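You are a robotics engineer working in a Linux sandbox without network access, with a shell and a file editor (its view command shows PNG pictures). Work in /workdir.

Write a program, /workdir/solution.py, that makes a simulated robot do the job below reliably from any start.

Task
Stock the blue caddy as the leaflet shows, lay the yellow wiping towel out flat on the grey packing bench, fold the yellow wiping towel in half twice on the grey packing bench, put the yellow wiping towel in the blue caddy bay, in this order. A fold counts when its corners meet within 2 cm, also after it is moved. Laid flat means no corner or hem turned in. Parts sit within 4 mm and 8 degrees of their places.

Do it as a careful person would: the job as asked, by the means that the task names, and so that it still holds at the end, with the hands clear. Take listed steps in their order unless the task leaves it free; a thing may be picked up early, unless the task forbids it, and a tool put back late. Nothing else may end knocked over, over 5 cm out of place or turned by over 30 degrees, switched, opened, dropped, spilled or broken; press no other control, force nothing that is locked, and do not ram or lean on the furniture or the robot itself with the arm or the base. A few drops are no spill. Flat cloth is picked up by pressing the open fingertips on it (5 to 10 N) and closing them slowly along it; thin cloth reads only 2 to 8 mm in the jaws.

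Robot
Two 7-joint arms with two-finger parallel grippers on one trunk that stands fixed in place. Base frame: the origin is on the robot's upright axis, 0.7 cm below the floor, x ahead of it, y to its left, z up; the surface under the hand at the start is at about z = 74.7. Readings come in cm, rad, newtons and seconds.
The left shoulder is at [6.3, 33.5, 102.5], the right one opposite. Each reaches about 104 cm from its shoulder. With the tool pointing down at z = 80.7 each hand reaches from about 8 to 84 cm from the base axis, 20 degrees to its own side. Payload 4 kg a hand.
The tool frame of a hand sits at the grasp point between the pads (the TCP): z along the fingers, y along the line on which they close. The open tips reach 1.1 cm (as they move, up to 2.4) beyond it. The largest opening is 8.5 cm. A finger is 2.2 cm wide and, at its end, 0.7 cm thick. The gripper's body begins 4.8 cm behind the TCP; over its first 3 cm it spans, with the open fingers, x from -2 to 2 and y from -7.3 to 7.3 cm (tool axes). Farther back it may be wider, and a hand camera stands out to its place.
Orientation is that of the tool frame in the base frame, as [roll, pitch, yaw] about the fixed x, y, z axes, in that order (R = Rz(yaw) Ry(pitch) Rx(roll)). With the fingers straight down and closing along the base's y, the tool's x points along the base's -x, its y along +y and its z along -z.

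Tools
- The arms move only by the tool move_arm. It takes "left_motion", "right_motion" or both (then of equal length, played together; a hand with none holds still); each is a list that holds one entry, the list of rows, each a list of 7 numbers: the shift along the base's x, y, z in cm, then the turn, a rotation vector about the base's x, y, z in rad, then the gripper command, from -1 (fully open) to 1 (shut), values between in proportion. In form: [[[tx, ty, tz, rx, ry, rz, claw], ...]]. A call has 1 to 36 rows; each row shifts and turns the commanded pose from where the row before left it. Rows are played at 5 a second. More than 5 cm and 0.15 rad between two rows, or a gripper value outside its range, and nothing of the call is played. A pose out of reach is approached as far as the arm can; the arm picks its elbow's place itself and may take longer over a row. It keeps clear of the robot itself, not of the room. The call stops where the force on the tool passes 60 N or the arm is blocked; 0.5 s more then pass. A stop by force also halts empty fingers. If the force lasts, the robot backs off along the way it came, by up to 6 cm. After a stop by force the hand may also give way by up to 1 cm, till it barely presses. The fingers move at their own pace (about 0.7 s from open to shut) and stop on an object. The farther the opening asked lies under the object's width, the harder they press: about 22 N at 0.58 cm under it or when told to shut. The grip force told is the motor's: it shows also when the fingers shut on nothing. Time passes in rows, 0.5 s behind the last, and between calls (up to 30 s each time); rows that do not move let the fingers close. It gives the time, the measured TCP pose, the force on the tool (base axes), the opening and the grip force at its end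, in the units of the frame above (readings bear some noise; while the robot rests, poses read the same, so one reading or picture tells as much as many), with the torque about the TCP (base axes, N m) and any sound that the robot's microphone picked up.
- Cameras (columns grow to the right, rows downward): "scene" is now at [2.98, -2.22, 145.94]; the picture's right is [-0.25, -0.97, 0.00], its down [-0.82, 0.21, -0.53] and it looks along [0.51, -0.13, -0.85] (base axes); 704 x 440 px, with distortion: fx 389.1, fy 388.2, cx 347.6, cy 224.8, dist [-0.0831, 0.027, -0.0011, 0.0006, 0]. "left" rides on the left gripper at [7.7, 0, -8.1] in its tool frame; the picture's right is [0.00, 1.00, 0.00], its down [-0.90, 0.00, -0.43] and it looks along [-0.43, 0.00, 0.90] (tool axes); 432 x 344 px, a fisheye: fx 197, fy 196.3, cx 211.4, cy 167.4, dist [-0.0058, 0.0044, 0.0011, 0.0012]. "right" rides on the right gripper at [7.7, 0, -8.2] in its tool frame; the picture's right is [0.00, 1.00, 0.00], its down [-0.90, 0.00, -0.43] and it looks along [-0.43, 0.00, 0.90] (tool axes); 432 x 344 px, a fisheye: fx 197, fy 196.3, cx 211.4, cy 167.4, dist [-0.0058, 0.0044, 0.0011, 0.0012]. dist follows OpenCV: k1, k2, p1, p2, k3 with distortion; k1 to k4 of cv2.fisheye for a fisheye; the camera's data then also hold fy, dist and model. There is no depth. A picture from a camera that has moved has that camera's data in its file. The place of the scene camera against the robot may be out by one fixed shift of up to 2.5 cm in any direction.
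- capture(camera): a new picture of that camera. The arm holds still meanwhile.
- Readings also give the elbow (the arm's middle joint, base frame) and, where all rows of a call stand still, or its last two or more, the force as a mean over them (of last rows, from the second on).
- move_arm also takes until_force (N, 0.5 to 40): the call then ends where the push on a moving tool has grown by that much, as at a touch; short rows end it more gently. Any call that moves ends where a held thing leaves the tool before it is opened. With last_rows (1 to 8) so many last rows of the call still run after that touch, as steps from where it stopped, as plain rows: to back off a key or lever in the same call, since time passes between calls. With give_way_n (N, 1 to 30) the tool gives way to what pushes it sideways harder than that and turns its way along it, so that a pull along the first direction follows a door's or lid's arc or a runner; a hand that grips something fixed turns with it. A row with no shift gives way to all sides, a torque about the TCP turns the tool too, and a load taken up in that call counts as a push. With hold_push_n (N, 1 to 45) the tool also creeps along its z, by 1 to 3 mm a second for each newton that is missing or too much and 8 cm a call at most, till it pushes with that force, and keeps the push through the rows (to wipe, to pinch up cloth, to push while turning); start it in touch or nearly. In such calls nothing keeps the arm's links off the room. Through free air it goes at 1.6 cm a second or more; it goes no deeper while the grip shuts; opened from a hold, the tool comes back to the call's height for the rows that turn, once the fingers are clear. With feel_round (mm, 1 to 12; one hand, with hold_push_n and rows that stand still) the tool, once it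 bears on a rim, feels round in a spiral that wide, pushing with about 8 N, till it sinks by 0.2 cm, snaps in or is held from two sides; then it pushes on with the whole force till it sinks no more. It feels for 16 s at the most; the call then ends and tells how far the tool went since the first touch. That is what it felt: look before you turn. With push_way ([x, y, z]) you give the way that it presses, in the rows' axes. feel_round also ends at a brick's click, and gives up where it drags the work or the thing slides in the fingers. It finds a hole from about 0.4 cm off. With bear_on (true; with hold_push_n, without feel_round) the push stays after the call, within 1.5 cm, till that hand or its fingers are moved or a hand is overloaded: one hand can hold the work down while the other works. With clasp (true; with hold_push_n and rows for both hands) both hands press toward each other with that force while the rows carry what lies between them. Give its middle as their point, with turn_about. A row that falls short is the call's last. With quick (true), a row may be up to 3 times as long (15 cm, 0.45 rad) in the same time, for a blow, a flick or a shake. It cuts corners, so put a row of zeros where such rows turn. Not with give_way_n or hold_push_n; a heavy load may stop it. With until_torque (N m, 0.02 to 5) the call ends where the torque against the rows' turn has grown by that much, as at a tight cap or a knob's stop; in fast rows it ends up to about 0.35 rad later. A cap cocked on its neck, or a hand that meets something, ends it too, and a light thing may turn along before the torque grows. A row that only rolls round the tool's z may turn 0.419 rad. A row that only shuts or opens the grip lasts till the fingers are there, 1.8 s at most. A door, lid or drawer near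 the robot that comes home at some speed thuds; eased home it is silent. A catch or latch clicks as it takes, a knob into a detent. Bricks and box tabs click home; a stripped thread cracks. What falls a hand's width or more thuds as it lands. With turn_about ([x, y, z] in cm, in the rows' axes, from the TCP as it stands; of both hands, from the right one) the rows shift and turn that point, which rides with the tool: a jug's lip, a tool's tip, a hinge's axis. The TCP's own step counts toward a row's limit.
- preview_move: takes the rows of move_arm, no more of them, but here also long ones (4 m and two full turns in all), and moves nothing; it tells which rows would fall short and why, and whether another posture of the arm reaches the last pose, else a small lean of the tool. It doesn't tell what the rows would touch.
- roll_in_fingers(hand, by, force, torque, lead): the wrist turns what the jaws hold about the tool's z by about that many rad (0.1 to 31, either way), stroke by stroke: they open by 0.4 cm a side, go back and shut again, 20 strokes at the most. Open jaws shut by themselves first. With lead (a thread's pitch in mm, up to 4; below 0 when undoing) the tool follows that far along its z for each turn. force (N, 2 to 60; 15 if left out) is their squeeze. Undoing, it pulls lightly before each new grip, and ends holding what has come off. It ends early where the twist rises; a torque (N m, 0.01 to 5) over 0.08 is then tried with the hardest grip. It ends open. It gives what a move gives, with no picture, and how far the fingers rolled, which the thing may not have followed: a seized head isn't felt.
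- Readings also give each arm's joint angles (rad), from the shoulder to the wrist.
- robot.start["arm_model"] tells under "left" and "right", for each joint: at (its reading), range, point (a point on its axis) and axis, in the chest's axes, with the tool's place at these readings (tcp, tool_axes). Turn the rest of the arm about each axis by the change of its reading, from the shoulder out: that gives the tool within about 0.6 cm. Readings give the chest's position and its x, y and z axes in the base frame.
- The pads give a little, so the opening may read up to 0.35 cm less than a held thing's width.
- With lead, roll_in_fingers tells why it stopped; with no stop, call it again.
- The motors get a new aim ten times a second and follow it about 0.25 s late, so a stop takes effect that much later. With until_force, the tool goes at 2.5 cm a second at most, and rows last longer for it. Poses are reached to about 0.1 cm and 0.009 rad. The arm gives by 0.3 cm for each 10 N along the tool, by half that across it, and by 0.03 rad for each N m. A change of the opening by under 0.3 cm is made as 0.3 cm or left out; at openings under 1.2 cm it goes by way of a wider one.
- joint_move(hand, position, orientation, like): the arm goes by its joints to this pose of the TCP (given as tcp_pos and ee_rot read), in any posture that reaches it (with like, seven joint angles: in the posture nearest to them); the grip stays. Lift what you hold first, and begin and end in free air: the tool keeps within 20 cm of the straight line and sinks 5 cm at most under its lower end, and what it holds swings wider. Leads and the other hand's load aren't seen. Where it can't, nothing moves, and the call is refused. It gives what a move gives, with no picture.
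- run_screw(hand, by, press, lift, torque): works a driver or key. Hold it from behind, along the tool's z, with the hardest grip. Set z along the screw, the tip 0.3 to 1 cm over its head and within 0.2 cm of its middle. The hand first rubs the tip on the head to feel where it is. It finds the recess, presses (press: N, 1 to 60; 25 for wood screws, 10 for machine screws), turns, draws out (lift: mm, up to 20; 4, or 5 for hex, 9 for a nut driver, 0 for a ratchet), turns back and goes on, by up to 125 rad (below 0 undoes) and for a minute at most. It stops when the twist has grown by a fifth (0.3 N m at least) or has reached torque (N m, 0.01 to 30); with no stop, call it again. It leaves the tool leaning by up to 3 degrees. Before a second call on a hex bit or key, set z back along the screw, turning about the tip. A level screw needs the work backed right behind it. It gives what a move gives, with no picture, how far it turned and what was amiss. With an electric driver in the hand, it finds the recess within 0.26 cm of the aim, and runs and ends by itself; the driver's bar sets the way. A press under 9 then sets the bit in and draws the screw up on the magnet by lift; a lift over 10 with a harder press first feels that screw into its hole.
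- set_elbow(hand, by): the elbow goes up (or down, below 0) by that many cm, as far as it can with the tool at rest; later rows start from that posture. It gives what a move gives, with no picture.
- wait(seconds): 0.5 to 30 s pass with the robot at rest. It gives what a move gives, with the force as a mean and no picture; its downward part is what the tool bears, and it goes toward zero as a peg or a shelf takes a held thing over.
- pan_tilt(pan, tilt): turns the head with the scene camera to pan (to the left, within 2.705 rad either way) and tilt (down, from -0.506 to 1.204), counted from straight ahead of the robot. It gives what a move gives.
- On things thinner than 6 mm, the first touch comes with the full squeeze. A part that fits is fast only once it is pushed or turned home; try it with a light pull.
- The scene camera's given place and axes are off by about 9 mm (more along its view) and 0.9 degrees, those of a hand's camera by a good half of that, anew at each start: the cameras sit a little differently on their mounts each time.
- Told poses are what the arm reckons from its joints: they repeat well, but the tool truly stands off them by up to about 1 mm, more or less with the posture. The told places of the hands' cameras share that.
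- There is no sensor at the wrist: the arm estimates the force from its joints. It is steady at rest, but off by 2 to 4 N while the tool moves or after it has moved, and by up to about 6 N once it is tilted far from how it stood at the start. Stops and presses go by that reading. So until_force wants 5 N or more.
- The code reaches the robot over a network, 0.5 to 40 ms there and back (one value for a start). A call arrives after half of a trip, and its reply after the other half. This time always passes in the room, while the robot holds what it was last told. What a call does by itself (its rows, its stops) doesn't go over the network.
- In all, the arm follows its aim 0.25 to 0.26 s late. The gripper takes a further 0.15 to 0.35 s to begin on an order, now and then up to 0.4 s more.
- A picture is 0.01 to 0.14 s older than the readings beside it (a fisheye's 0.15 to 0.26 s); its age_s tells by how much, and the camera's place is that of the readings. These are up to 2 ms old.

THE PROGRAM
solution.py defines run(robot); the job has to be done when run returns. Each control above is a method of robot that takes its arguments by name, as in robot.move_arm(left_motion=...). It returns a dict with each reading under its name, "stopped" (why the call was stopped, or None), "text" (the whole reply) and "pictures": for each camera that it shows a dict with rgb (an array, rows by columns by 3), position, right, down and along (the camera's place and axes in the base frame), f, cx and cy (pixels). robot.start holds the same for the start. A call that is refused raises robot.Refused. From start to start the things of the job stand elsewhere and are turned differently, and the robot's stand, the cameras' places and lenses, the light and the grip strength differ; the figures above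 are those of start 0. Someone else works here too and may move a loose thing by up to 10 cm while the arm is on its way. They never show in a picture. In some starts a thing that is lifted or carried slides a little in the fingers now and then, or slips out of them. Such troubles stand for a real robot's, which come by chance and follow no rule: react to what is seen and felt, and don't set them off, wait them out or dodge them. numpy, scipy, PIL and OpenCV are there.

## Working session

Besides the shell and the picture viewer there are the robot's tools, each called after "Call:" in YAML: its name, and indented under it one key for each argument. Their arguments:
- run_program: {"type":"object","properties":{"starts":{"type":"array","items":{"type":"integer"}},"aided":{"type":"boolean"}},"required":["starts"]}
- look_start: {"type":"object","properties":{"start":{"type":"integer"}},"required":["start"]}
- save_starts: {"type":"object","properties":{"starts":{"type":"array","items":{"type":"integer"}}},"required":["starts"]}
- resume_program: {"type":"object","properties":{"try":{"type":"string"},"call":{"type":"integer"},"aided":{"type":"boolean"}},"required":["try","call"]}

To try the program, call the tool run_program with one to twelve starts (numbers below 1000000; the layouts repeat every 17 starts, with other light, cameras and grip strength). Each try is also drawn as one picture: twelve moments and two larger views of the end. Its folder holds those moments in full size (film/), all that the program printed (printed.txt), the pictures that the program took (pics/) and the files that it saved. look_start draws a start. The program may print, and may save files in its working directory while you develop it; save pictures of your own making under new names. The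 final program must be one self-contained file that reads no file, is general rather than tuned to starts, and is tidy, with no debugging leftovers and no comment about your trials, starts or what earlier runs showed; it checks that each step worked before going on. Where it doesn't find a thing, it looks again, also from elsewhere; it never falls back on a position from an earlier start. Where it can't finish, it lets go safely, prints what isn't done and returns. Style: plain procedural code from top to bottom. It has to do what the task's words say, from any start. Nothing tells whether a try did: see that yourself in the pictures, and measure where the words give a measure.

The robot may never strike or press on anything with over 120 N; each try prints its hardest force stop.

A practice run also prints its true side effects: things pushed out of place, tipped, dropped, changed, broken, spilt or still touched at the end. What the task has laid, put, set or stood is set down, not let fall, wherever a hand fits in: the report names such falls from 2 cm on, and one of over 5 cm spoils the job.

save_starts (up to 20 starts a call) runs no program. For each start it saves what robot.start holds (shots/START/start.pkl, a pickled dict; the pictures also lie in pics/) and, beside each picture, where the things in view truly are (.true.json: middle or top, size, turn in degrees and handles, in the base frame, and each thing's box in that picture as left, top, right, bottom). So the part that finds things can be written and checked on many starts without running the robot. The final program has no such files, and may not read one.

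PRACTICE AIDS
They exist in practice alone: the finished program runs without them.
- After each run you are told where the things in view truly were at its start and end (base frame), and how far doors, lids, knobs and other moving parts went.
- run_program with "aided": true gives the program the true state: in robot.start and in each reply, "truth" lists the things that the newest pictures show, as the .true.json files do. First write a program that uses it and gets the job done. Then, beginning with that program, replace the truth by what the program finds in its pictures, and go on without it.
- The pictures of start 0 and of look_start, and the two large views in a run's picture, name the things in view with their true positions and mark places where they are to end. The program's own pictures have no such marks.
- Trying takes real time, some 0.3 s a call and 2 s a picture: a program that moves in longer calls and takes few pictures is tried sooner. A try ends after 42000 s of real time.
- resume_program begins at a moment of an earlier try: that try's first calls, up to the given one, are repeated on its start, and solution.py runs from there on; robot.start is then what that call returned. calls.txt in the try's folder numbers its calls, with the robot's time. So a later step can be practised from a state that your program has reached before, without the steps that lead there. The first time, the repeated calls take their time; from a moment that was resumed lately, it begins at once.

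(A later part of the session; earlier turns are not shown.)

```bash
cd /workdir && cat src/p7_towel.py src/p8a_handle.py
```

```text
# --------------------------------------------------------- seeing the towel

TOWEL, CELL = 33.6, 0.2


def flat_way(degrees):
    return yawed(np.radians(degrees))[:, 0]


def outlines(views, colour, height=0.3):
    """Outlines (anticlockwise, points CELL apart, largest first) of what has a colour in every view that sees it."""
    corner = vec(S["front"] - 10, -85, height)
    ground = corner + grid(np.arange(0, 80, CELL), np.arange(0, 110, CELL), [0])[:, :, 0]
    agreed, seen_at_all = np.ones(ground.shape[:2], np.float32), False
    for view in views:
        pixels = project(view, ground.astype(np.float32))
        seen = in_sight(view, pixels)
        agreed = np.where(seen, np.minimum(agreed, sample(colour_map(view, colour), pixels)), agreed)
        seen_at_all = seen_at_all | seen
    mask = (cv2.GaussianBlur(agreed * seen_at_all, (0, 0), 0.8) > 0.5).astype(np.uint8)
    found = []
    for contour in sorted(cv2.findContours(mask, cv2.RETR_EXTERNAL, cv2.CHAIN_APPROX_NONE)[0], key=cv2.contourArea):
        if cv2.contourArea(contour) * CELL ** 2 > 60:
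            cells = cv2.approxPolyDP(contour, 0.7, True)[:, 0, ::-1]
            points = corner + CELL * np.c_[cells, np.zeros(len(cells))][[*range(len(cells)), 0]]
            along = np.r_[0, np.cumsum(length(np.diff(points, axis=0)))]
            found.insert(0, np.transpose([np.interp(np.arange(0, along[-1], CELL), along, c) for c in points.T]))
    return found


def area(outline):
    return cv2.contourArea(outline[:, :2].astype(np.float32))


def corner_angles(outline, span):
    """At each point of an outline, the inner angle in degrees between the points span before and after."""
    ahead, behind = (np.roll(outline, -k * round(span / CELL), 0) - outline for k in (1, -1))
    return np.degrees(heading(behind.T) - heading(ahead.T)) % 360


def corners_of(outline):
    """The outline's tips as (how unlike a flat corner, place, way inward), the best first."""
    angles = np.array([corner_angles(outline, span) for span in (1.4, 2.6, 4.0)])
    mean, reach = angles.mean(0), round(3 / CELL)
    tips = (mean < 140) & (mean <= np.min([np.roll(mean, k) for k in range(-reach, reach + 1)], 0))
    inward = unit(unit(np.roll(outline, reach, 0) - outline) + unit(np.roll(outline, -reach, 0) - outline))
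    unlike = np.abs(angles - [[100], [95], [93]]).mean(0)
    return sorted([(unlike[k], outline[k] * [1, 1, 0], inward[k]) for k in np.flatnonzero(tips)], key=lambda c: c[0])


def four_corners(outline):
    """The corners (anticlockwise) of a roughly oblong outline, from the run of its sides near each."""
    box = np.c_[cv2.boxPoints(cv2.minAreaRect(outline[:, :2].astype(np.float32))), np.zeros(4)]
    corners = []
    for k, corner in enumerate(box):
        axes = unit([box[(k + 1) % 4] - corner, box[k - 1] - corner])
        local, lines = (outline - corner) @ axes.T, []
        for along, off in (local.T, local.T[::-1]):
            near = (along > off + 1.5) & (along < 10) & (off < 4)
            lines.append(np.polyfit(along[near], off[near], 1) if near.sum() > 15 else (0, 0))
        corners.append(corner + np.linalg.solve([[-lines[0][0], 1], [1, -lines[1][0]]], np.array(lines)[:, 1]) @ axes)
    return np.array(corners)


def views_of(middle):
    """Pictures of a place on the bench, by the left hand from above and by the head."""
    for back, left, yaw in ((13, 2, 170), (10, 5, 155), (5, 5, 135)):
        views = tour([(middle[0] - back, middle[1] + left, 25, yaw, -15)])
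        if views:
            break
    park("left")
    return views + [look("scene")]


def see_towel(middle=None, height=0.3):
    """The towel's outline."""
    middle = S["site"] if middle is None else middle
    for offset in ((0, 0, 0), (0, 18, 0), (15, 0, 0)):
        found = outlines(views_of(middle + offset), "towel", height)
        if found:
            S["towel"] = found[0]
            return found[0]
    raise Trouble("the towel is not to be seen")


def choose_site():
    """Find room for the open towel on the bench, right of the caddy and clear of other laundry."""
    views = views_of(vec(0, -30, 0))
    refit_caddy(views)
    caddy = on_caddy(grid(np.linspace(-1, 1, 12) * CADDY_HALF[0], [-CADDY_HALF[1]], [0]).reshape(-1, 3))
    heaps = [heap for heap in outlines(views, "blue") if heap[:, 1].mean() < caddy[:, 1].min()]
    circles = [cv2.minEnclosingCircle(heap[:, :2].astype(np.float32)) for heap in heaps]
    S["heaps"] = [(vec(*middle, 0), radius - 1.5) for middle, radius in circles]
    others, options = np.vstack(heaps + [np.zeros((0, 3))]), []
    for x in S["front"] + TOWEL / 2 + np.arange(2.5, 12):
        left = caddy[np.abs(caddy[:, 0] - x) < TOWEL / 2 + 2, 1].min()
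        right = others[np.abs(others[:, 0] - x) < TOWEL / 2, 1].max(initial=left - TOWEL - 6)
        options.append((min(left - right, TOWEL + 1) - 0.1 * x, x, min((left + right) / 2, left - TOWEL / 2 - 1.5)))
    S["site"] = vec(*max(options)[1:], 0)


# ------------------------------------------------------- handling the towel
# A track is a list of (point, axes) for a pinched place of the towel; the jaws
# close along the first of the axes.  A kind of pinch is the opening that it
# begins with, whether one finger stays put, whether it is to take the top layer
# alone, and by how many degrees the jaws may be askew.

NO_LAYER, ONE_LAYER = 0.15, 0.72
ASKEW = 0, 12, -12, 25, -25
AT_CORNER = 4.4, True, True, ASKEW
AT_HEM = 5.0, False, False, ASKEW
AT_MIDDLE = 5.0, False, False, (0,)
AT_END = 5.8, True, False, (0,)


def facing(degrees):
    return yawed(np.radians(degrees))


def track_poses(hand, grip, track):
    """Tool poses along a track; grip is the tool's orientation in the track's axes."""
    return [tip_pose(hand, point, axes @ grip) for point, axes in track]


def approach(track, kind):
    """A track, preceded by the way down of the open hand."""
    (point, axes), (width, one_sided) = track[0], kind[:2]
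    return [(point - one_sided * width / 2 * axes[:, 0] + height * UP, axes) for height in (14, 0)] + track


def follow(hand, track, kind, grip):
    """Where the arm is at each step if the hand pinches with a grip and follows a track; None if it cannot."""
    holding = hand in S["pinched"]
    if not holding and abs(track_poses(hand, grip, approach(track, kind)[1:2])[0][1][2, 1]) > 0.03:
        return None
    poses = track_poses(hand, grip, track[:1] * 2 + track if holding else approach(track, kind))
    poses += withdrawal(hand, *poses[-1])
    lifted = [(p + 1.2 * UP, R) for p, R in poses]
    if holding:
        q, ease = joint_angles(hand), path_ease(hand, joint_angles(hand), poses) + 0.5
    elif min(hand_room(lifted[:2], kind[0]), hand_room(lifted[2:], 2.5)) < 0.6:
        return None
    else:
        q, ease = best_posture(hand, poses)
    if ease < 0.5:
        return None
    balls = []
    for p, R in poses:
        solved = solve_arm(hand, q, p, R)
        q = q if solved is None else solved
        balls.append(arm_balls(hand, q))
    return balls


def plan_pinch(tracks, kind):
    """Grips with which the hands can follow tracks without meeting each other, or None; a hand that holds keeps its."""
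    options = itertools.product(kind[3], range(-48, 49, 8), (90, 270), sorted(tracks))
    options = sorted(options, key=lambda o: (2 * abs(o[0]) + abs(o[1])) * (2 if o[3] == "left" else 1))
    grips, found = [(hand, grip) for hand, grip in S["pinched"].items() if hand in tracks], []
    grips += [(hand, tool_down(skew + flip, lean)) for skew, lean, flip, hand in options if hand not in S["pinched"]]
    for hand, grip in grips:
        balls = follow(hand, tracks[hand], kind, grip)
        if balls is None:
            continue
        if len(tracks) == 1 and ball_room(balls[:3], other_arm(hand)) > 1:
            return {hand: grip}
        for other, other_grip, other_balls in found:
            if other != hand and ball_room(balls, other_balls) > 1.5:
                return {hand: grip, other: other_grip}
        found.append((hand, grip, balls))
    return None


def sweep(hands, push, width, one_sided):
    """Bear on the cloth with the fingertips and go slowly to an opening, in stages that renew the push."""
    for hand in hands:
        shift_hand(hand, -UP * pose(hand)[0][2], step=0.25, until_force=6)
    first, places = S["jaws"][hand], {hand: pose(hand)[0] for hand in hands}
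    stages = np.linspace(first, width, int(abs(width - first) / 1.9) + 2)
    for before, after in zip(stages, stages[1:]):
        paths, widths = {}, [before] * 3 + list(np.linspace(before, after, 5))
        for hand in hands:
            p, R = pose(hand)
            start, way = vec(*places[hand][:2], p[2]), one_sided * R @ S["pinched"][hand][0]
            paths[hand] = [(start + (first - was) / 2 * way, R, to) for was, to in zip(widths, widths[1:] + [after])]
        with contextlib.suppress(Slip):
            glide(paths, rest=1, hold_push_n=push, push_way=[0, 0, -1])
    command("move_arm", **{hand + "_motion": [[[0] * 6 + [1 - 2 * width / WIDEST]] * 2] for hand in hands})


def check_unmoved(hand):
    """Make sure, with a hand's camera, that the towel still lies where it was last seen."""
    view, outline = look(hand), S["towel"][::5]
    inward = np.cross(UP, unit(np.roll(outline, -1, 0) - np.roll(outline, 1, 0)))
    in_front = np.sum(inward * (outline - camera_pose(view)[0]), 1) > 0
    shifts = grid(np.arange(-10, 11), np.arange(-10, 11), [0]).reshape(-1, 1, 3)
    inside, seen = colour_at([view], outline + 1.2 * inward + shifts, "towel")
    outside, _ = colour_at([view], (outline - 1.5 * inward)[in_front] + shifts, "towel")
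    misses = (np.sum((seen > 0) & (inside < 0.3), 1) + np.sum(outside > 0.7, 1)) / (seen.sum(1) + 20)
    if misses[len(shifts) // 2] > misses.min() + 0.2:
        raise Trouble("the towel is no longer where it was")


def thin_out(hand):
    """Grip a pinched ridge higher and higher, till the layers inside it are left out."""
    p, R = pose(hand)
    for height in (1.4, 1.8, 2.15, 2.5):
        if opening(hand) > ONE_LAYER:
            with contextlib.suppress(Slip):
                glide({hand: [(*pose(hand), 2.0)] * 3 + [(p + height * UP, R)] * 2})
            set_jaws([hand], 0.0, 0.0)


def pinch(options, kind):
    """Pinch up the towel at the beginning of the first set of tracks that the hands can follow; returns that set."""
    for tracks in options:
        grips = plan_pinch(tracks, kind)
        if grips:
            break
    else:
        raise NoWay("the towel cannot be reached there")
    width, one_sided, top_alone, _ = kind
    hands = [hand for hand in tracks if hand not in S["pinched"]]
    poses = {hand: track_poses(hand, grips[hand], approach(tracks[hand], kind)) for hand in hands}
    set_jaws(hands, width)
    for hand in hands:
        travel(hand, poses[hand])
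    check_unmoved(hands[0])
    S["pinched"].update(grips)
    glide({hand: [(poses[hand][1][0] + 3.0 * UP, poses[hand][1][1])] for hand in hands}, step=3.0, rest=1)
    sweep(hands, 8, 0.0, one_sided)
    for hand in hands:
        if top_alone:
            thin_out(hand)
        if opening(hand) < NO_LAYER:
            raise Trouble(f"the {hand} hand did not get the towel")
    return tracks


def carry(tracks, first=0, last=None, step=2.0, rest=0):
    """Move the pinched places of the towel along a part of their tracks."""
    glide({hand: track_poses(hand, S["pinched"][hand], tracks[hand][first:last]) for hand in tracks}, step, rest)
    if any(opening(hand) < NO_LAYER for hand in tracks):
        raise Trouble("the towel slipped out of the fingers")


def withdrawal(hand, p, R):
    """Poses on which a hand draws its fingers off the cloth and rises, bringing its jaws level."""
    level = turn(unit(np.cross(UP, R[:, 1])) * np.arcsin(R[2, 1])) @ R
    return [(p - 3.5 * R[:, 2], R), tip_pose(hand, (p - 3.5 * R[:, 2]) * [1, 1, 0] + 17 * UP, level)]


def release(hands, width=4.0, smooth=False):
    """Let go of the towel; to smooth the pinched ridges out, the fingers bear on it while they open."""
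    if smooth:
        sweep(hands, 4, width, True)
    paths, rises = {}, {}
    for hand in hands:
        p, R = pose(hand)
        raised = p + UP * abs(R[2, 1]) * (width - opening(hand)) / 2
        back, up = withdrawal(hand, raised, R)
        paths[hand] = [(p, R, max(width / 2, S["jaws"][hand])), ((p + raised) / 2, R, width)] + [(raised, R)] * 3 + [back]
        rises[hand] = [up]
        del S["pinched"][hand]
    glide(paths, step=1.0)
    glide(rises)


def wipe(tracks, stroke):
    """Let go at the end of tracks and stroke the pinched edge flat; the rear finger goes by (ahead, height, opening)."""
    paths = {hand: [] for hand in tracks}
    for hand, track in tracks.items():
        (end, axes), grip = track[-1], S["pinched"].pop(hand)
        for ahead, height, width in stroke:
            p, R = tip_pose(hand, (end + ahead * axes[:, 0]) * [1, 1, 0] + height * UP, axes @ grip)
            p += width / 2 * R @ grip[0] + (tip_reach(0) - tip_reach(width)) * R[:, 2] + 0.75 * abs(R[2, 1]) * UP
            paths[hand].append((p, R, width))
    glide(paths, step=1.0, rest=1)
    glide({hand: withdrawal(hand, *pose(hand)) for hand in tracks})


def put_down_towel():
    """After trouble: lay what the hands hold of the towel on the bench, and take them up."""
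    empty = [hand for hand in S["pinched"] if opening(hand) < NO_LAYER or pose(hand)[0][2] < 7]
    if empty:
        release(empty, 5.0)
    hands = list(S["pinched"])
    for hand in set(HANDS) - set(hands):
        park(hand)
    if hands:
        shift = (S["site"] - np.mean([pose(hand)[0] for hand in hands], 0)) * [1, 1, 0]
        glide({hand: [tip_pose(hand, pose(hand)[0] * [1, 1, share] + shift + offset, pose(hand)[1])
                      for share, offset in ((1, (8, 0, 0)), (0, (-10, 0, 4)))] for hand in hands}, step=2.0)
        release(hands)


def laying(end, axes, degrees, drop, drag, end_height=0.9):
    """A track that lays down cloth which hangs by drop, and drags it, so that it stretches from end toward degrees."""
    way = drop + drag
    return [(end + distance * flat_way(degrees) + max(height, end_height) * UP, axes) for distance, height in
            ((way + 1.5, drop + 3), (way, drop), (0.5 * way, 0.5 * drop), (0.17 * way, 0.12 * drop), (0, 0))]


def by_corner(place, inward, hem):
    """Where to pinch by a corner, sweeping along its hem to the left (1) or right (-1) of the way inward."""
    axes = yawed(heading(inward) + hem * np.pi / 4)
    return place + axes @ vec(AT_CORNER[0] + 1.2, -1.3 * hem, 0), axes
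```

```bash
cd /workdir && cat src/p8b_lay.py src/p8c_fold.py src/p9_run.py; cat dev/traces.py dev/d3.py dev/d6.py dev/harness.py
```

```text
# ----------------------------------------------------- laying the towel out

def square_tracks(starts, side, drag):
    """Tracks that lift the towel by a left and a right corner and lay it out with these near (side -1) or far (1)."""
    tracks, across = {}, unit((starts[0][0] - starts[1][0]) * [1, 1, 0])
    twist = wrapped(np.pi / 2 - heading(across))
    for hand, (point, axes), sign in zip(HANDS, starts, (1, -1)):
        corner = TOWEL / 2 * vec(side, sign, 0)
        end, end_axes = by_corner(S["site"] + corner, -corner, side * sign)
        offset = 0.97 * (end - S["site"])[1] * across
        tracks[hand] = [(point, axes), (point + 14 * UP, axes)]
        tracks[hand] += [(S["site"] + yawed(share * twist) @ offset + height * TOWEL * UP,
                          turn(share * turn_of(end_axes @ axes.T)) @ axes) for share, height in ((0.1, 0.9), (0.55, 1.05))]
        tracks[hand] += laying(end, end_axes, 90 + 90 * side, TOWEL - 2, drag)
    return tracks


def straight_run(outline, first, way):
    """How far an outline goes on straight from one of its points, forward (1) or backward (-1)."""
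    points = np.roll(outline, -first, 0)[::way][round(1.5 / CELL):round(TOWEL / CELL)]
    off = np.cross(unit(points[round(4 / CELL)] - points[0]), points - points[0])[:, 2]
    return 1.5 + CELL * np.argmax(np.r_[np.abs(off) > 0.3 + 0.08 * length(points - points[0]), True])


def trail(tips):
    """Hang the towel from a tip by the right hand and trail it over the bench; returns the hand's track from there."""
    anchor, options = vec(S["front"] + 5, S["site"][1] - 22, 0), []
    onward = [(anchor + [18, 2, 31], facing(80))] + laying(anchor, facing(80), 0, 26, 4, 2.0)
    finish = square_tracks([(anchor + [20, 15, 0], facing(225)), onward[-1]], 1, 2)["right"]
    for (_, place, inward), yaw, hem in itertools.product(tips[:3], (45, 135, 225), (-1, 1)):
        point, axes = by_corner(place, inward, hem)
        options.append({"right": [(point, axes), (point + 12 * UP, axes), (S["site"] + [10, 3, 36], facing(yaw))]
                        + laying(anchor + [0, 4, 0], facing(yaw), 43, 40, 1, 8.0) + onward + finish})
    tracks = pinch(options, AT_CORNER)
    carry(tracks, 1, 4, step=3.0, rest=4)
    carry(tracks, 4, 8)
    return tracks["right"][7:14]


def unfurl(right):
    """Open the towel that the right hand has trailed, going on along that hand's track.

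    Trailed by a corner, the towel shows the opposite one.  Held by the first and by the hem beside
    the opposite one, it hangs in two unequal halves; laid down so, a neighbour of the first corner
    sticks out alone.  By these two it is laid out.
    """
    outline, options = see_towel(S["site"] + [8, 3, 0]) * [1, 1, 0], []
    tail = np.argmax(length(outline - right[0][0]))
    for run, way in sorted(((straight_run(outline, tail, way), way) for way in (1, -1)), reverse=True):
        steps = np.rint((np.clip(run - 3.5, 5, 9) * way + vec(-2, 0, 2)) / CELL).astype(int)
        before, hem, after = outline[(tail + steps) % len(outline)]
        axes = yawed(heading(after - before))
        line = hem + 1.4 * axes[:, 1] - right[0][0]
        span, turned = vec(0, length(line) - 1.5, 0), yawed(np.pi / 2 - heading(line)) @ axes
        options.append({"left": [(right[0][0] + line, axes)] + [(p + span, turned) for p, _ in right[1:]]})
    tracks = {"right": right, **pinch(options, AT_HEM)}
    carry(tracks, 1, 3, rest=4)
    carry(tracks, 3)
    release(["left"])

    tips, options = [tip for tip in corners_of(see_towel()) if 20 < length(tip[1] - right[-1][0]) < TOWEL + 2], []
    for (_, place, inward), hem, drag in itertools.product(tips, (1, -1), (6, 2)):
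        if place[0] > right[-1][0][0] + 12:
            options.append(square_tracks([by_corner(place, inward, hem), right[-1]], 1, drag))
    lay_square(options)


def lay_square(options):
    """Lift the towel by two neighbouring corners and lay it out, dragging it so that nothing stays tucked under."""
    tracks = pinch(options, AT_CORNER)
    carry(tracks, 1, 5, rest=4)
    carry(tracks, 5)
    release(HANDS, AT_CORNER[0] + 0.6, smooth=True)


def neighbours(tips):
    """Pairs of tips (anticlockwise) that look like the ends of one hem, the best first."""
    pairs = []
    for first, second in itertools.permutations(tips, 2):
        hem = second[1] - first[1]
        askew = np.degrees(np.abs(wrapped(vec(heading(first[2]), heading(second[2]) - np.pi / 2) - heading(hem) - np.pi / 4)))
        if TOWEL - 11 < length(hem) < TOWEL + 1.5 and askew.max() < 35 and max(first[0], second[0]) < 25:
            pairs.append((first[0] + second[0] + 0.5 * askew.sum() + 2 * abs(length(hem) - TOWEL), first, second))
    return [pair[1:] for pair in sorted(pairs, key=lambda pair: pair[0])]


def spread(pairs):
    """Lay the towel out anew by one of some pairs of corners, keeping the same face up."""
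    options = []
    for pair, (side, drags) in itertools.product(pairs[:3], ((1, (6, 2)), (-1, (12, 4)))):
        starts = [by_corner(*corner[1:], side * sign) for corner, sign in zip(pair[::-side], (1, -1))]
        if unit(starts[0][0] - starts[1][0])[1] > -0.3:
            options += [square_tracks(starts, side, drag) for drag in drags]
    lay_square(options)


def turn_over(outline, first):
    """Pick the towel up wherever a hand can, beginning at a share of its outline, and lay it down afresh."""
    options = []
    for share, hand in itertools.product(first + 0.382 * np.arange(12), HANDS):
        before, edge, after = outline[(int(share * len(outline)) + np.array([-10, 0, 10])) % len(outline)] * [1, 1, 0]
        axes = yawed(heading(after - before))
        options.append({hand: [(edge + 2 * axes[:, 1] + height * UP, axes) for height in (0, 14)]
                        + laying(S["site"] - [13, 0, 0], axes, 10, 28, 0, 3.0)})
    tracks = pinch(options, AT_HEM)
    carry(tracks, 1)
    release(list(tracks))


def is_flat(outline):
    """Whether an outline is that of the whole towel, with no corner or hem turned in."""
    corners = four_corners(outline)
    sides = length(corners - np.roll(corners, 1, 0))
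    missing = length(outline[:, None, :2] - corners[:, :2]).min(0)
    return area(outline) > 0.94 * TOWEL ** 2 and np.abs(sides - TOWEL).max() < 1.6 and missing.max() < 1.0


def lay_out():
    """Work on the towel till it lies flat; returns its outline then."""
    spreads = 0
    for count in range(14):
        park("right")
        outline = see_towel()
        if is_flat(outline):
            return outline
        tips = corners_of(outline)
        try:
            with contextlib.suppress(NoWay):
                if spreads < (4 if area(outline) > 0.8 * TOWEL ** 2 else 1):
                    spreads += 1
                    spread(neighbours(tips))
                    continue
            spreads = 0
            try:
                right = trail(tips)
            except NoWay:
                turn_over(outline, 0.3 * count)
            else:
                unfurl(right)
        except Trouble as trouble:
            print(f"towel: {trouble}; looking again")
            put_down_towel()
    raise Trouble("the towel does not come to lie flat")


# -------------------------------------------------------- folding the towel

def crease_tracks(ends, end, end_yaw, side):
    """Tracks that lift the towel by the left and right end of a crease and lay it down doubled.

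    It then trails along (side 1) or against (side -1) end_yaw.  Pinching a little askew
    sets the upper half forward by half of what it gains as the inner one in the next fold.
    """
    start, yaw = np.mean(ends, 0), np.degrees(heading(ends[0] - ends[1])) - 90
    yaw, drop, tracks = end_yaw + (yaw - end_yaw + 180) % 360 - 180, 14.0, {}
    for hand, sign in zip(HANDS, (1, -1)):
        offset = vec(0, sign * (length(ends[0] - ends[1]) / 2 - 1.6), 0)
        lay = laying(end + facing(end_yaw) @ offset, facing(end_yaw), end_yaw + 90 - 90 * side, drop, 5, 1.4)
        tracks[hand] = [(start + facing(turned) @ offset + height * UP, facing(turned + askew)) for turned, askew, height
                        in ((yaw, S["skew"], 0), (yaw, 0, drop + 5), ((yaw + end_yaw) / 2, 0, drop + 6))]
        tracks[hand] += [(lay[0][0] + 2 * UP, lay[0][1])] + lay
    return tracks


def fold_first(outline):
    """Fold the flat towel so that it lies lengthwise before the robot, open to the left."""
    corners, options = four_corners(outline), []
    middles = (corners + np.roll(corners, 1, 0)) / 2
    for k, side in itertools.product(range(4), (1, -1)):
        ends = middles[[k, k - 2]]
        ahead = np.cross(unit(ends[0] - ends[1]), UP)
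        if abs(wrapped(side * np.pi / 2 - heading(ahead))) < 2.4 and ahead[0] > -0.7:
            options.append((abs(heading(ahead) + 0.2) - 0.1 * side,
                            crease_tracks(ends + S["b1"] * side * ahead, S["site"] - [0, 7, 0], 90 * side, side)))
    tracks = pinch([tracks for _, tracks in sorted(options, key=lambda option: option[0])], AT_MIDDLE)
    carry(tracks, 1, 5, step=1.6, rest=5)
    carry(tracks, 5, step=1.3)
    release(HANDS)


def fold_second(outline):
    """Lay the near end of the doubled towel on its far end."""
    corners = four_corners(outline)
    near_left, near_right, far_right, far_left = np.roll(corners, -np.argmin((corners + np.roll(corners, -1, 0))[:, 0]), 0)
    axes, tracks = yawed(heading(far_left + far_right - near_left - near_right)), {}
    for hand, near, far, inset in (("left", near_left, far_left, -2.3), ("right", near_right, far_right, 2.3)):
        start, end = near + axes @ vec(S["f"], inset, 0), far + axes @ vec(S["over"] - S["f"], inset + S["side"], 0)
        tracks[hand] = [(start + share * (end - start) + height * UP, axes)
                        for share, height in ((0, 0), (0.12, 5), (0.45, 9.5), (0.75, 7), (1, 2.5), (1.4, 2.5))]
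    carry(pinch([tracks], AT_END), 1, -1, step=1.3)
    wipe({hand: track[:-1] for hand, track in tracks.items()},
         [(0, 2.5, 2), (-1, 2.6, 4)] + [(ahead, height, 6) for ahead, height in
                                        ((-3.5, 3), (1, S["wz"] + 0.2), (4, S["wz"]), (7, S["wz"]), (7, 4.5), (S["pat"], 4.5), (S["pat"], 1.2), (S["pat"], 1.2))])


def stow(outline):
    """Draw the folded towel by its last crease over the caddy's rim; hung up, its layers would shift.

    It follows the hand like a trailer, turning about a place near its other end.
    """
    corners = four_corners(outline)
    k = np.argmin((corners + np.roll(corners, 1, 0))[:, 0])
    axes, trailer = yawed(heading(corners[k] - corners[k - 1]) + np.pi / 2), 12.0
    point = (corners[k] + corners[k - 1]) / 2 + S["deep"] * axes[:, 0]
    pivot, lined_up = point + trailer * axes[:, 0], on_caddy([BAY_MIDDLE, -CADDY_HALF[1] - 21, 0])
    first, last = heading(axes[:, 0]), S["caddy"][2] - np.pi / 2
    towing = heading(pivot - lined_up + 3 * axes[:, 0])
    track = [(point, axes)]
    for about, yaws in ((pivot, (first, towing)), (lined_up, np.linspace(towing, last, 5))):
        track += [(about - trailer * yawed(yaw)[:, 0] + 2.2 * UP, yawed(yaw)) for yaw in yaws]
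    track += [(on_caddy([BAY_MIDDLE, y, z]), yawed(last) @ turn([0, S["stip"] * tip, 0]))
              for y, z, tip in ((-16, 6.5, 0.6), (-11, 7, 0.7), (-5, 6.5, 0.8), (1, 4.5, 1), (9.5 - S["deep"], 2.6, 1))]
    track += [(on_caddy([BAY_MIDDLE, 8.8 - S["deep"], 2.6]), yawed(last))]
    carry(pinch([{"left": track}], AT_END), 1, step=1.4)
    release(["left"], 3.4)


# ------------------------------------------------------------------ the job

def begin(robot):
    S.clear()
    S.update(robot=robot, reading=robot.start, origin=vec(0, 0, NOMINAL_BENCH_HEIGHT), axes=np.eye(3),
             mount={camera: np.zeros(6) for camera in HANDS + ("scene",)}, jaws={hand: WIDEST for hand in HANDS},
             caddy=np.zeros(3), stand=None, parts={}, stocked=[], hold=None, clouds={},
             wall=999.0, front=-999.0, back=999.0, heaps=[], pinched={},
             arms={hand: {key: np.array(value, float) for key, value in robot.start["arm_model"][hand].items()}
                   for hand in HANDS})


for _n,_a in (('search_part',1),('measure_frame',0),('aim_head',0),('pick_up',1),('insert',1),('is_seated',1),('transfer',1)): _trace(_n,_a)
for _n in ('stock_part','survey'): _trace(_n,1,True)
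_rc=refit_caddy
def refit_caddy(v):
    r=_rc(v); log(' = caddy',r,S['caddy']); return r
_mb=measure_bench
def measure_bench(v): _mb(v); log('BENCH',S['wall'],S['front'],S['back'],S['stand'])
_fp=fit_part
def fit_part(*a,**k): _D['fit']=r=_fp(*a,**k); return r
_ch=check_hold
def check_hold(name):
    hold=S['hold']; r=_ch(name); p,R=pose('left'); t=true_part(name); f=_D['fit']
    log('HOLD',name[:5],r,'dfoot',f[0]-p-R@hold[0],'dax',(f[1]-R@hold[1])[:2],'s',f[2],*(['T',t[0]-p-R@(hold[0]+hold[1]*part_height(name)/2),t[1]] if t else []),'w',opening('left'),'pic',_D['pic']-1); return r
_is=is_seated
def is_seated(name):
    _D['fit']=None; r=_is(name); t=true_part(name); f=_D['fit']
    if f: log('SEAT',name[:5],r,f[0]-seat(name),f[1][:2],f[2],*(['T',t[0]-seat(name)-UP*part_height(name)/2,t[1]] if t else []))
    return r
def mark(): pass
def tw(tag=''):
    t={t['name']:t for t in _D.get('last_truth') or []}.get('yellow wiping towel')
    if t:
        c=to_bench(t['own_corners']); d=length((c[:,None]-c)[...,:2]); g=d.max() if d.max()<20 else min(max(d[0,1],d[2,3]),max(d[0,3],d[1,2]))
        log('TW',tag,_D['pic'],' '.join('(%.1f %.1f %.1f)'%tuple(q) for q in c),'open',t['lies_open'],'top %.1f'%(t['top_z']-S['origin'][2]),'GAP %.1f'%g if g<8 and tag=='see' else '')
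_carry=carry
def carry(*a,**k):
    _carry(*a,**k)
    if _D.get('film',True): look('scene'); tw('carry')
_st=see_towel
def see_towel(*a,**k): r=_st(*a,**k); tw('see'); log('QUAD',area(r),' '.join('(%.1f %.1f)'%tuple(q[:2]) for q in four_corners(r))); return r
for _n in ('mark','trail','spread','turn_over','fold_first','fold_second','stow'): _trace(_n,0,True)
_trace('plan_pinch',0)
_pinch=pinch
def pinch(*a,**k):
    try: return _pinch(*a,**k)
    finally:
        if _D.get('film',True):
            for h in S['pinched']: look(h)
            tw('pinch')
def tc():
    look('scene'); tw('tc'); return np.array([to_bench(q)*[1,1,0] for q in _D['truth']['yellow wiping towel']['own_corners']])
def prep(robot):
    begin(robot); find_caddy(); park("right"); measure_frame(); park("left"); aim_head()
    S.update(wall=32.6,front=-20.4,back=39.2,stand=vec(-.5,21.2,0),stocked=list(HOLES),parts={n:(seat(n),UP) for n in HOLES})
    choose_site(); log('SITE',S['site'],S['heaps'])
_co=corners_of
def corners_of(o): r=_co(o); log('TIPS',' '.join('%.0f(%.0f %.0f %.0f°)'%(a,*p[:2],np.degrees(heading(w))) for a,p,w in r)); return r
_sw=sweep
def sweep(hands,push,width,*a):
    _sw(hands,push,width,*a)
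    if not width: log('RES pinch',*[x for h in hands for x in (h[0],opening(h))])
def res(tag,yaw=0):
    c=to_bench(_D['truth']['yellow wiping towel']['own_corners'])
    if tag=='f1':
        i=np.argsort(c[:,0]); n,f=i[:2],i[2:]
        hems=[(a,b) for a in f for b in n if (a-b)%2]
        if len(hems)!=2: log('RES f1 ??',c); _D['order']=[0,1,2,3]; return
        lo,up=sorted(hems,key=lambda h:c[h[0],2]+c[h[1],2]); _D['order']=[lo[0],up[0],up[1],lo[1]]; c=c[_D['order']]
        log('RES f1 far (%.1f %.1f) near (%.1f %.1f)'%(*(c[1]-c[0])[:2],*(c[2]-c[3])[:2]))
    else:
        c=c[_D['order']]@facing(yaw); log('RES',tag,*[a+'('+' '.join('%.1f'%v for v in (c[1:,k]-c[0,k] if k<2 else c[:,2]))+')' for k,a in enumerate('xyz')],'GAP %.1f'%length((c[:,None]-c)[...,:2]).max())
def f1(o): fold_first(o); park('right'); o=see_towel(height=.6); res('f1'); return o
def f2(o): fold_second(o); park('right'); o=see_towel(S['site']+vec(8,0,0),height=1.4); res('f2'); close(o,1); return o
def f3(o): stow(o); o=see_towel(vec(-5,0,0),1.9); res('st',-90); close(o,-1); return o
DEF=dict(b1=.93,skew=11,f=6,over=.9,side=.3,wz=2.5,pat=5,deep=3.4,stip=.85)
def close(o,s):
    c=four_corners(o); x,y,_=c[np.argmax(c@[1,s,0])]
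    v=tour([(x-5,y-s*2,9,180+s*30,-10),(x+1,y+s*1,8 if s>0 else 11,180+s*45,0),(x-2,y+s*5,7,180+s*80,0),(x-9,y+s*4,8,180+s*90,0)]); log('CLOSE',*[w['n'] for w in v]); park('left')
def pop():
    import fcntl
    with open('/workdir/dev/queue.txt','r+') as f:
        fcntl.flock(f,fcntl.LOCK_EX); L=f.read().strip().split('\n'); f.seek(0); f.truncate(); f.write('\n'.join(L[1:]))
    log('RES',L[0]); return L[0]
def lay4(tag):
    look('scene'); c=to_bench(_D['truth']['yellow wiping towel']['own_corners'])
    if 'order' not in _D:
        i=np.argsort(c[:,0]); n,f=[j[np.argsort(c[j,2])] for j in (i[:2],i[2:])]; _D['order']=[n[1],n[0],f[0],f[1]]
    c=c[_D['order']]; log('RES  ',tag,_D['pic'],*[a+'('+' '.join('%.1f'%v for v in (c[1:,k]-c[0,k] if k<2 else c[:,2]))+')' for k,a in enumerate('xyz')],*[opening(h) for h in S['pinched']])
def dev_run(robot):
    _D['limit']=420; _D['film']=False; _D['real']=3300; q=eval(pop())
    prep(robot); S.update(DEF); S.update(q)
    f3(f2(f1(lay_out())))
def dev_run(robot):
    _D['film']=False; ck,q=eval(pop()); resume(robot,*ck); S.update(DEF); S.update(q); S.setdefault('false corners',[])
    look('scene'); res('f1'); f3(f2(S['towel']))

# ===== development harness (not part of the final program) =====
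import pickle as _pk, time as _time, os as _os, copy as _copy, traceback as _tb, builtins as _bi, json as _json
np.set_printoptions(precision=2,suppress=True,linewidth=200)
_D={'n':0,'pic':0,'truth':{}}
_NAMES={'hydrometer':'bulb hydrometer','water bottle':'top-up water bottle','grease tub':'terminal grease tub','soda bottle':'soda wash bottle','minus adapter':'minus post adapter','plus adapter':'plus post adapter','fuse tube':'spare fuse tube','brush':'terminal brush'}
def _fmt(a):
    if isinstance(a,(float,np.floating)): return f'{a:.2f}'
    if isinstance(a,(tuple,list)): return '('+' '.join(_fmt(b) for b in a)+')'
    if isinstance(a,dict): return 'view%s'%a.get('n') if 'rgb' in a else '{'+' '.join(f'{k}:{_fmt(v)}' for k,v in a.items())+'}'
    if isinstance(a,np.ndarray) and a.shape==(3,3): return 'R(%.0f,%.0f,%.0f)'%(np.degrees(heading(a[:,1]))-90,np.degrees(np.arctan2(a[2,0]*-1,-a[2,2])),np.degrees(np.arcsin(a[2,1].clip(-1,1))))
    if isinstance(a,np.ndarray) and a.size>16: return 'arr%s'%(a.shape,)
    if callable(a): return a.__name__
    return ' '.join(str(a).split())
def log(*a):
    if 'f' not in _D: _D['f']=open('log.txt','w')
    _bi.print(*[_fmt(x) for x in a],file=_D['f'],flush=True)
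def print(*a): log('PRINT',*a); _bi.print(*a)
def _state(): return _copy.deepcopy({k:v for k,v in S.items() if k not in('robot','clouds')})
def true_part(name):
    t=_D['truth'].get(_NAMES[name])
    return None if t is None else (to_bench(t['centre']),t['tilt'],t['yaw'])
class _Robot:
    def __init__(s,r): s.r=r; s.start=r.start; s.Refused=r.Refused
    def __getattr__(s,name):
        def f(**k):
            _D['n']+=1
            if _D['n']>_D.get('limit',700) or _time.time()-_D.setdefault('t0',_time.time())>_D.get('real',3600): raise RuntimeError('dev limit')
            try: r=getattr(s.r,name)(**k)
            except s.Refused as e: log('!! REFUSED',_D['n'],name,str(e)); raise
            if name=='capture':
                _D['truth'].update({t['name']:t for t in r.get('truth') or []}); _D['last_truth']=r.get('truth'); return r
            hands=[h for h in HANDS if h+'_motion' in k or k.get('hand')==h]
            old=S['reading']; S['reading']=r
            log('   #%d'%_D['n'],name[:5],'t%.0f'%r['time_s'],*[x for h in hands for x in (h[0],*pose(h),'F',np.round(r[h+'_wrist_force']).astype(int),'w',opening(h),'q3',joint_angles(h)[2],'ey',to_bench(r[h+'_elbow'])[1])],{a:b for a,b in k.items() if a.startswith(('until','hold','feel','give'))} or '')
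            S['reading']=old
            x=[l for l in r['text'].split('\n') if not l.startswith(('time_s','left_','right_','chest','head pan','taken','left joints allow','right joints allow','stops so far')) and 'as was asked' not in l]
            if x: log('!! NOTE',_D['n'],' | '.join(x))
            return r
        return f
_make_view=make_view
def make_view(camera,picture):
    _D['pic']+=1; v=_make_view(camera,picture); v['n']=_D['pic']
    p=dict(picture); p['rgb']=cv2.imencode('.png',p['rgb'])[1]
    _pk.dump((camera,p,_state(),_D.get('last_truth')),open('v%03d.pkl'%_D['pic'],'wb')); log('   #%d pic'%_D['n'],_D['pic'],camera)
    return v
def _trace(name,args=9,mark=False):
    if name not in globals(): return
    g=globals()[name]
    def f(*a,**k):
        t=_time.process_time()
        if mark:
            log('>>',name,*a[:args],'at call',_D['n']); _pk.dump(_state(),open('ck%d.pkl'%_D['n'],'wb'))
        try: r=g(*a,**k)
        except Trouble as e: log('!! TROUBLE in',name,str(e)); raise
        log(' =',name,*a[:args],'->',r,'[%.1fs]'%(_time.process_time()-t)); return r
    f.__name__=name; globals()[name]=f
exec(open('/workdir/dev/traces.py').read())
_run=globals().get('dev_run') or run
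def run(robot):
    try: _run(_Robot(robot))
    except Exception as e: log('!! CRASH',_tb.format_exc()[-900:]); _bi.print('CRASH',repr(e)[:100])
def resume(robot,folder,call):
    S.clear(); S.update(_pk.load(open(f'/workdir/runs/{folder}/ck{call}.pkl','rb')),robot=robot,clouds={}); _D['n']=call
    if 'left_tcp_pos' in robot.start: S['reading']=robot.start
```

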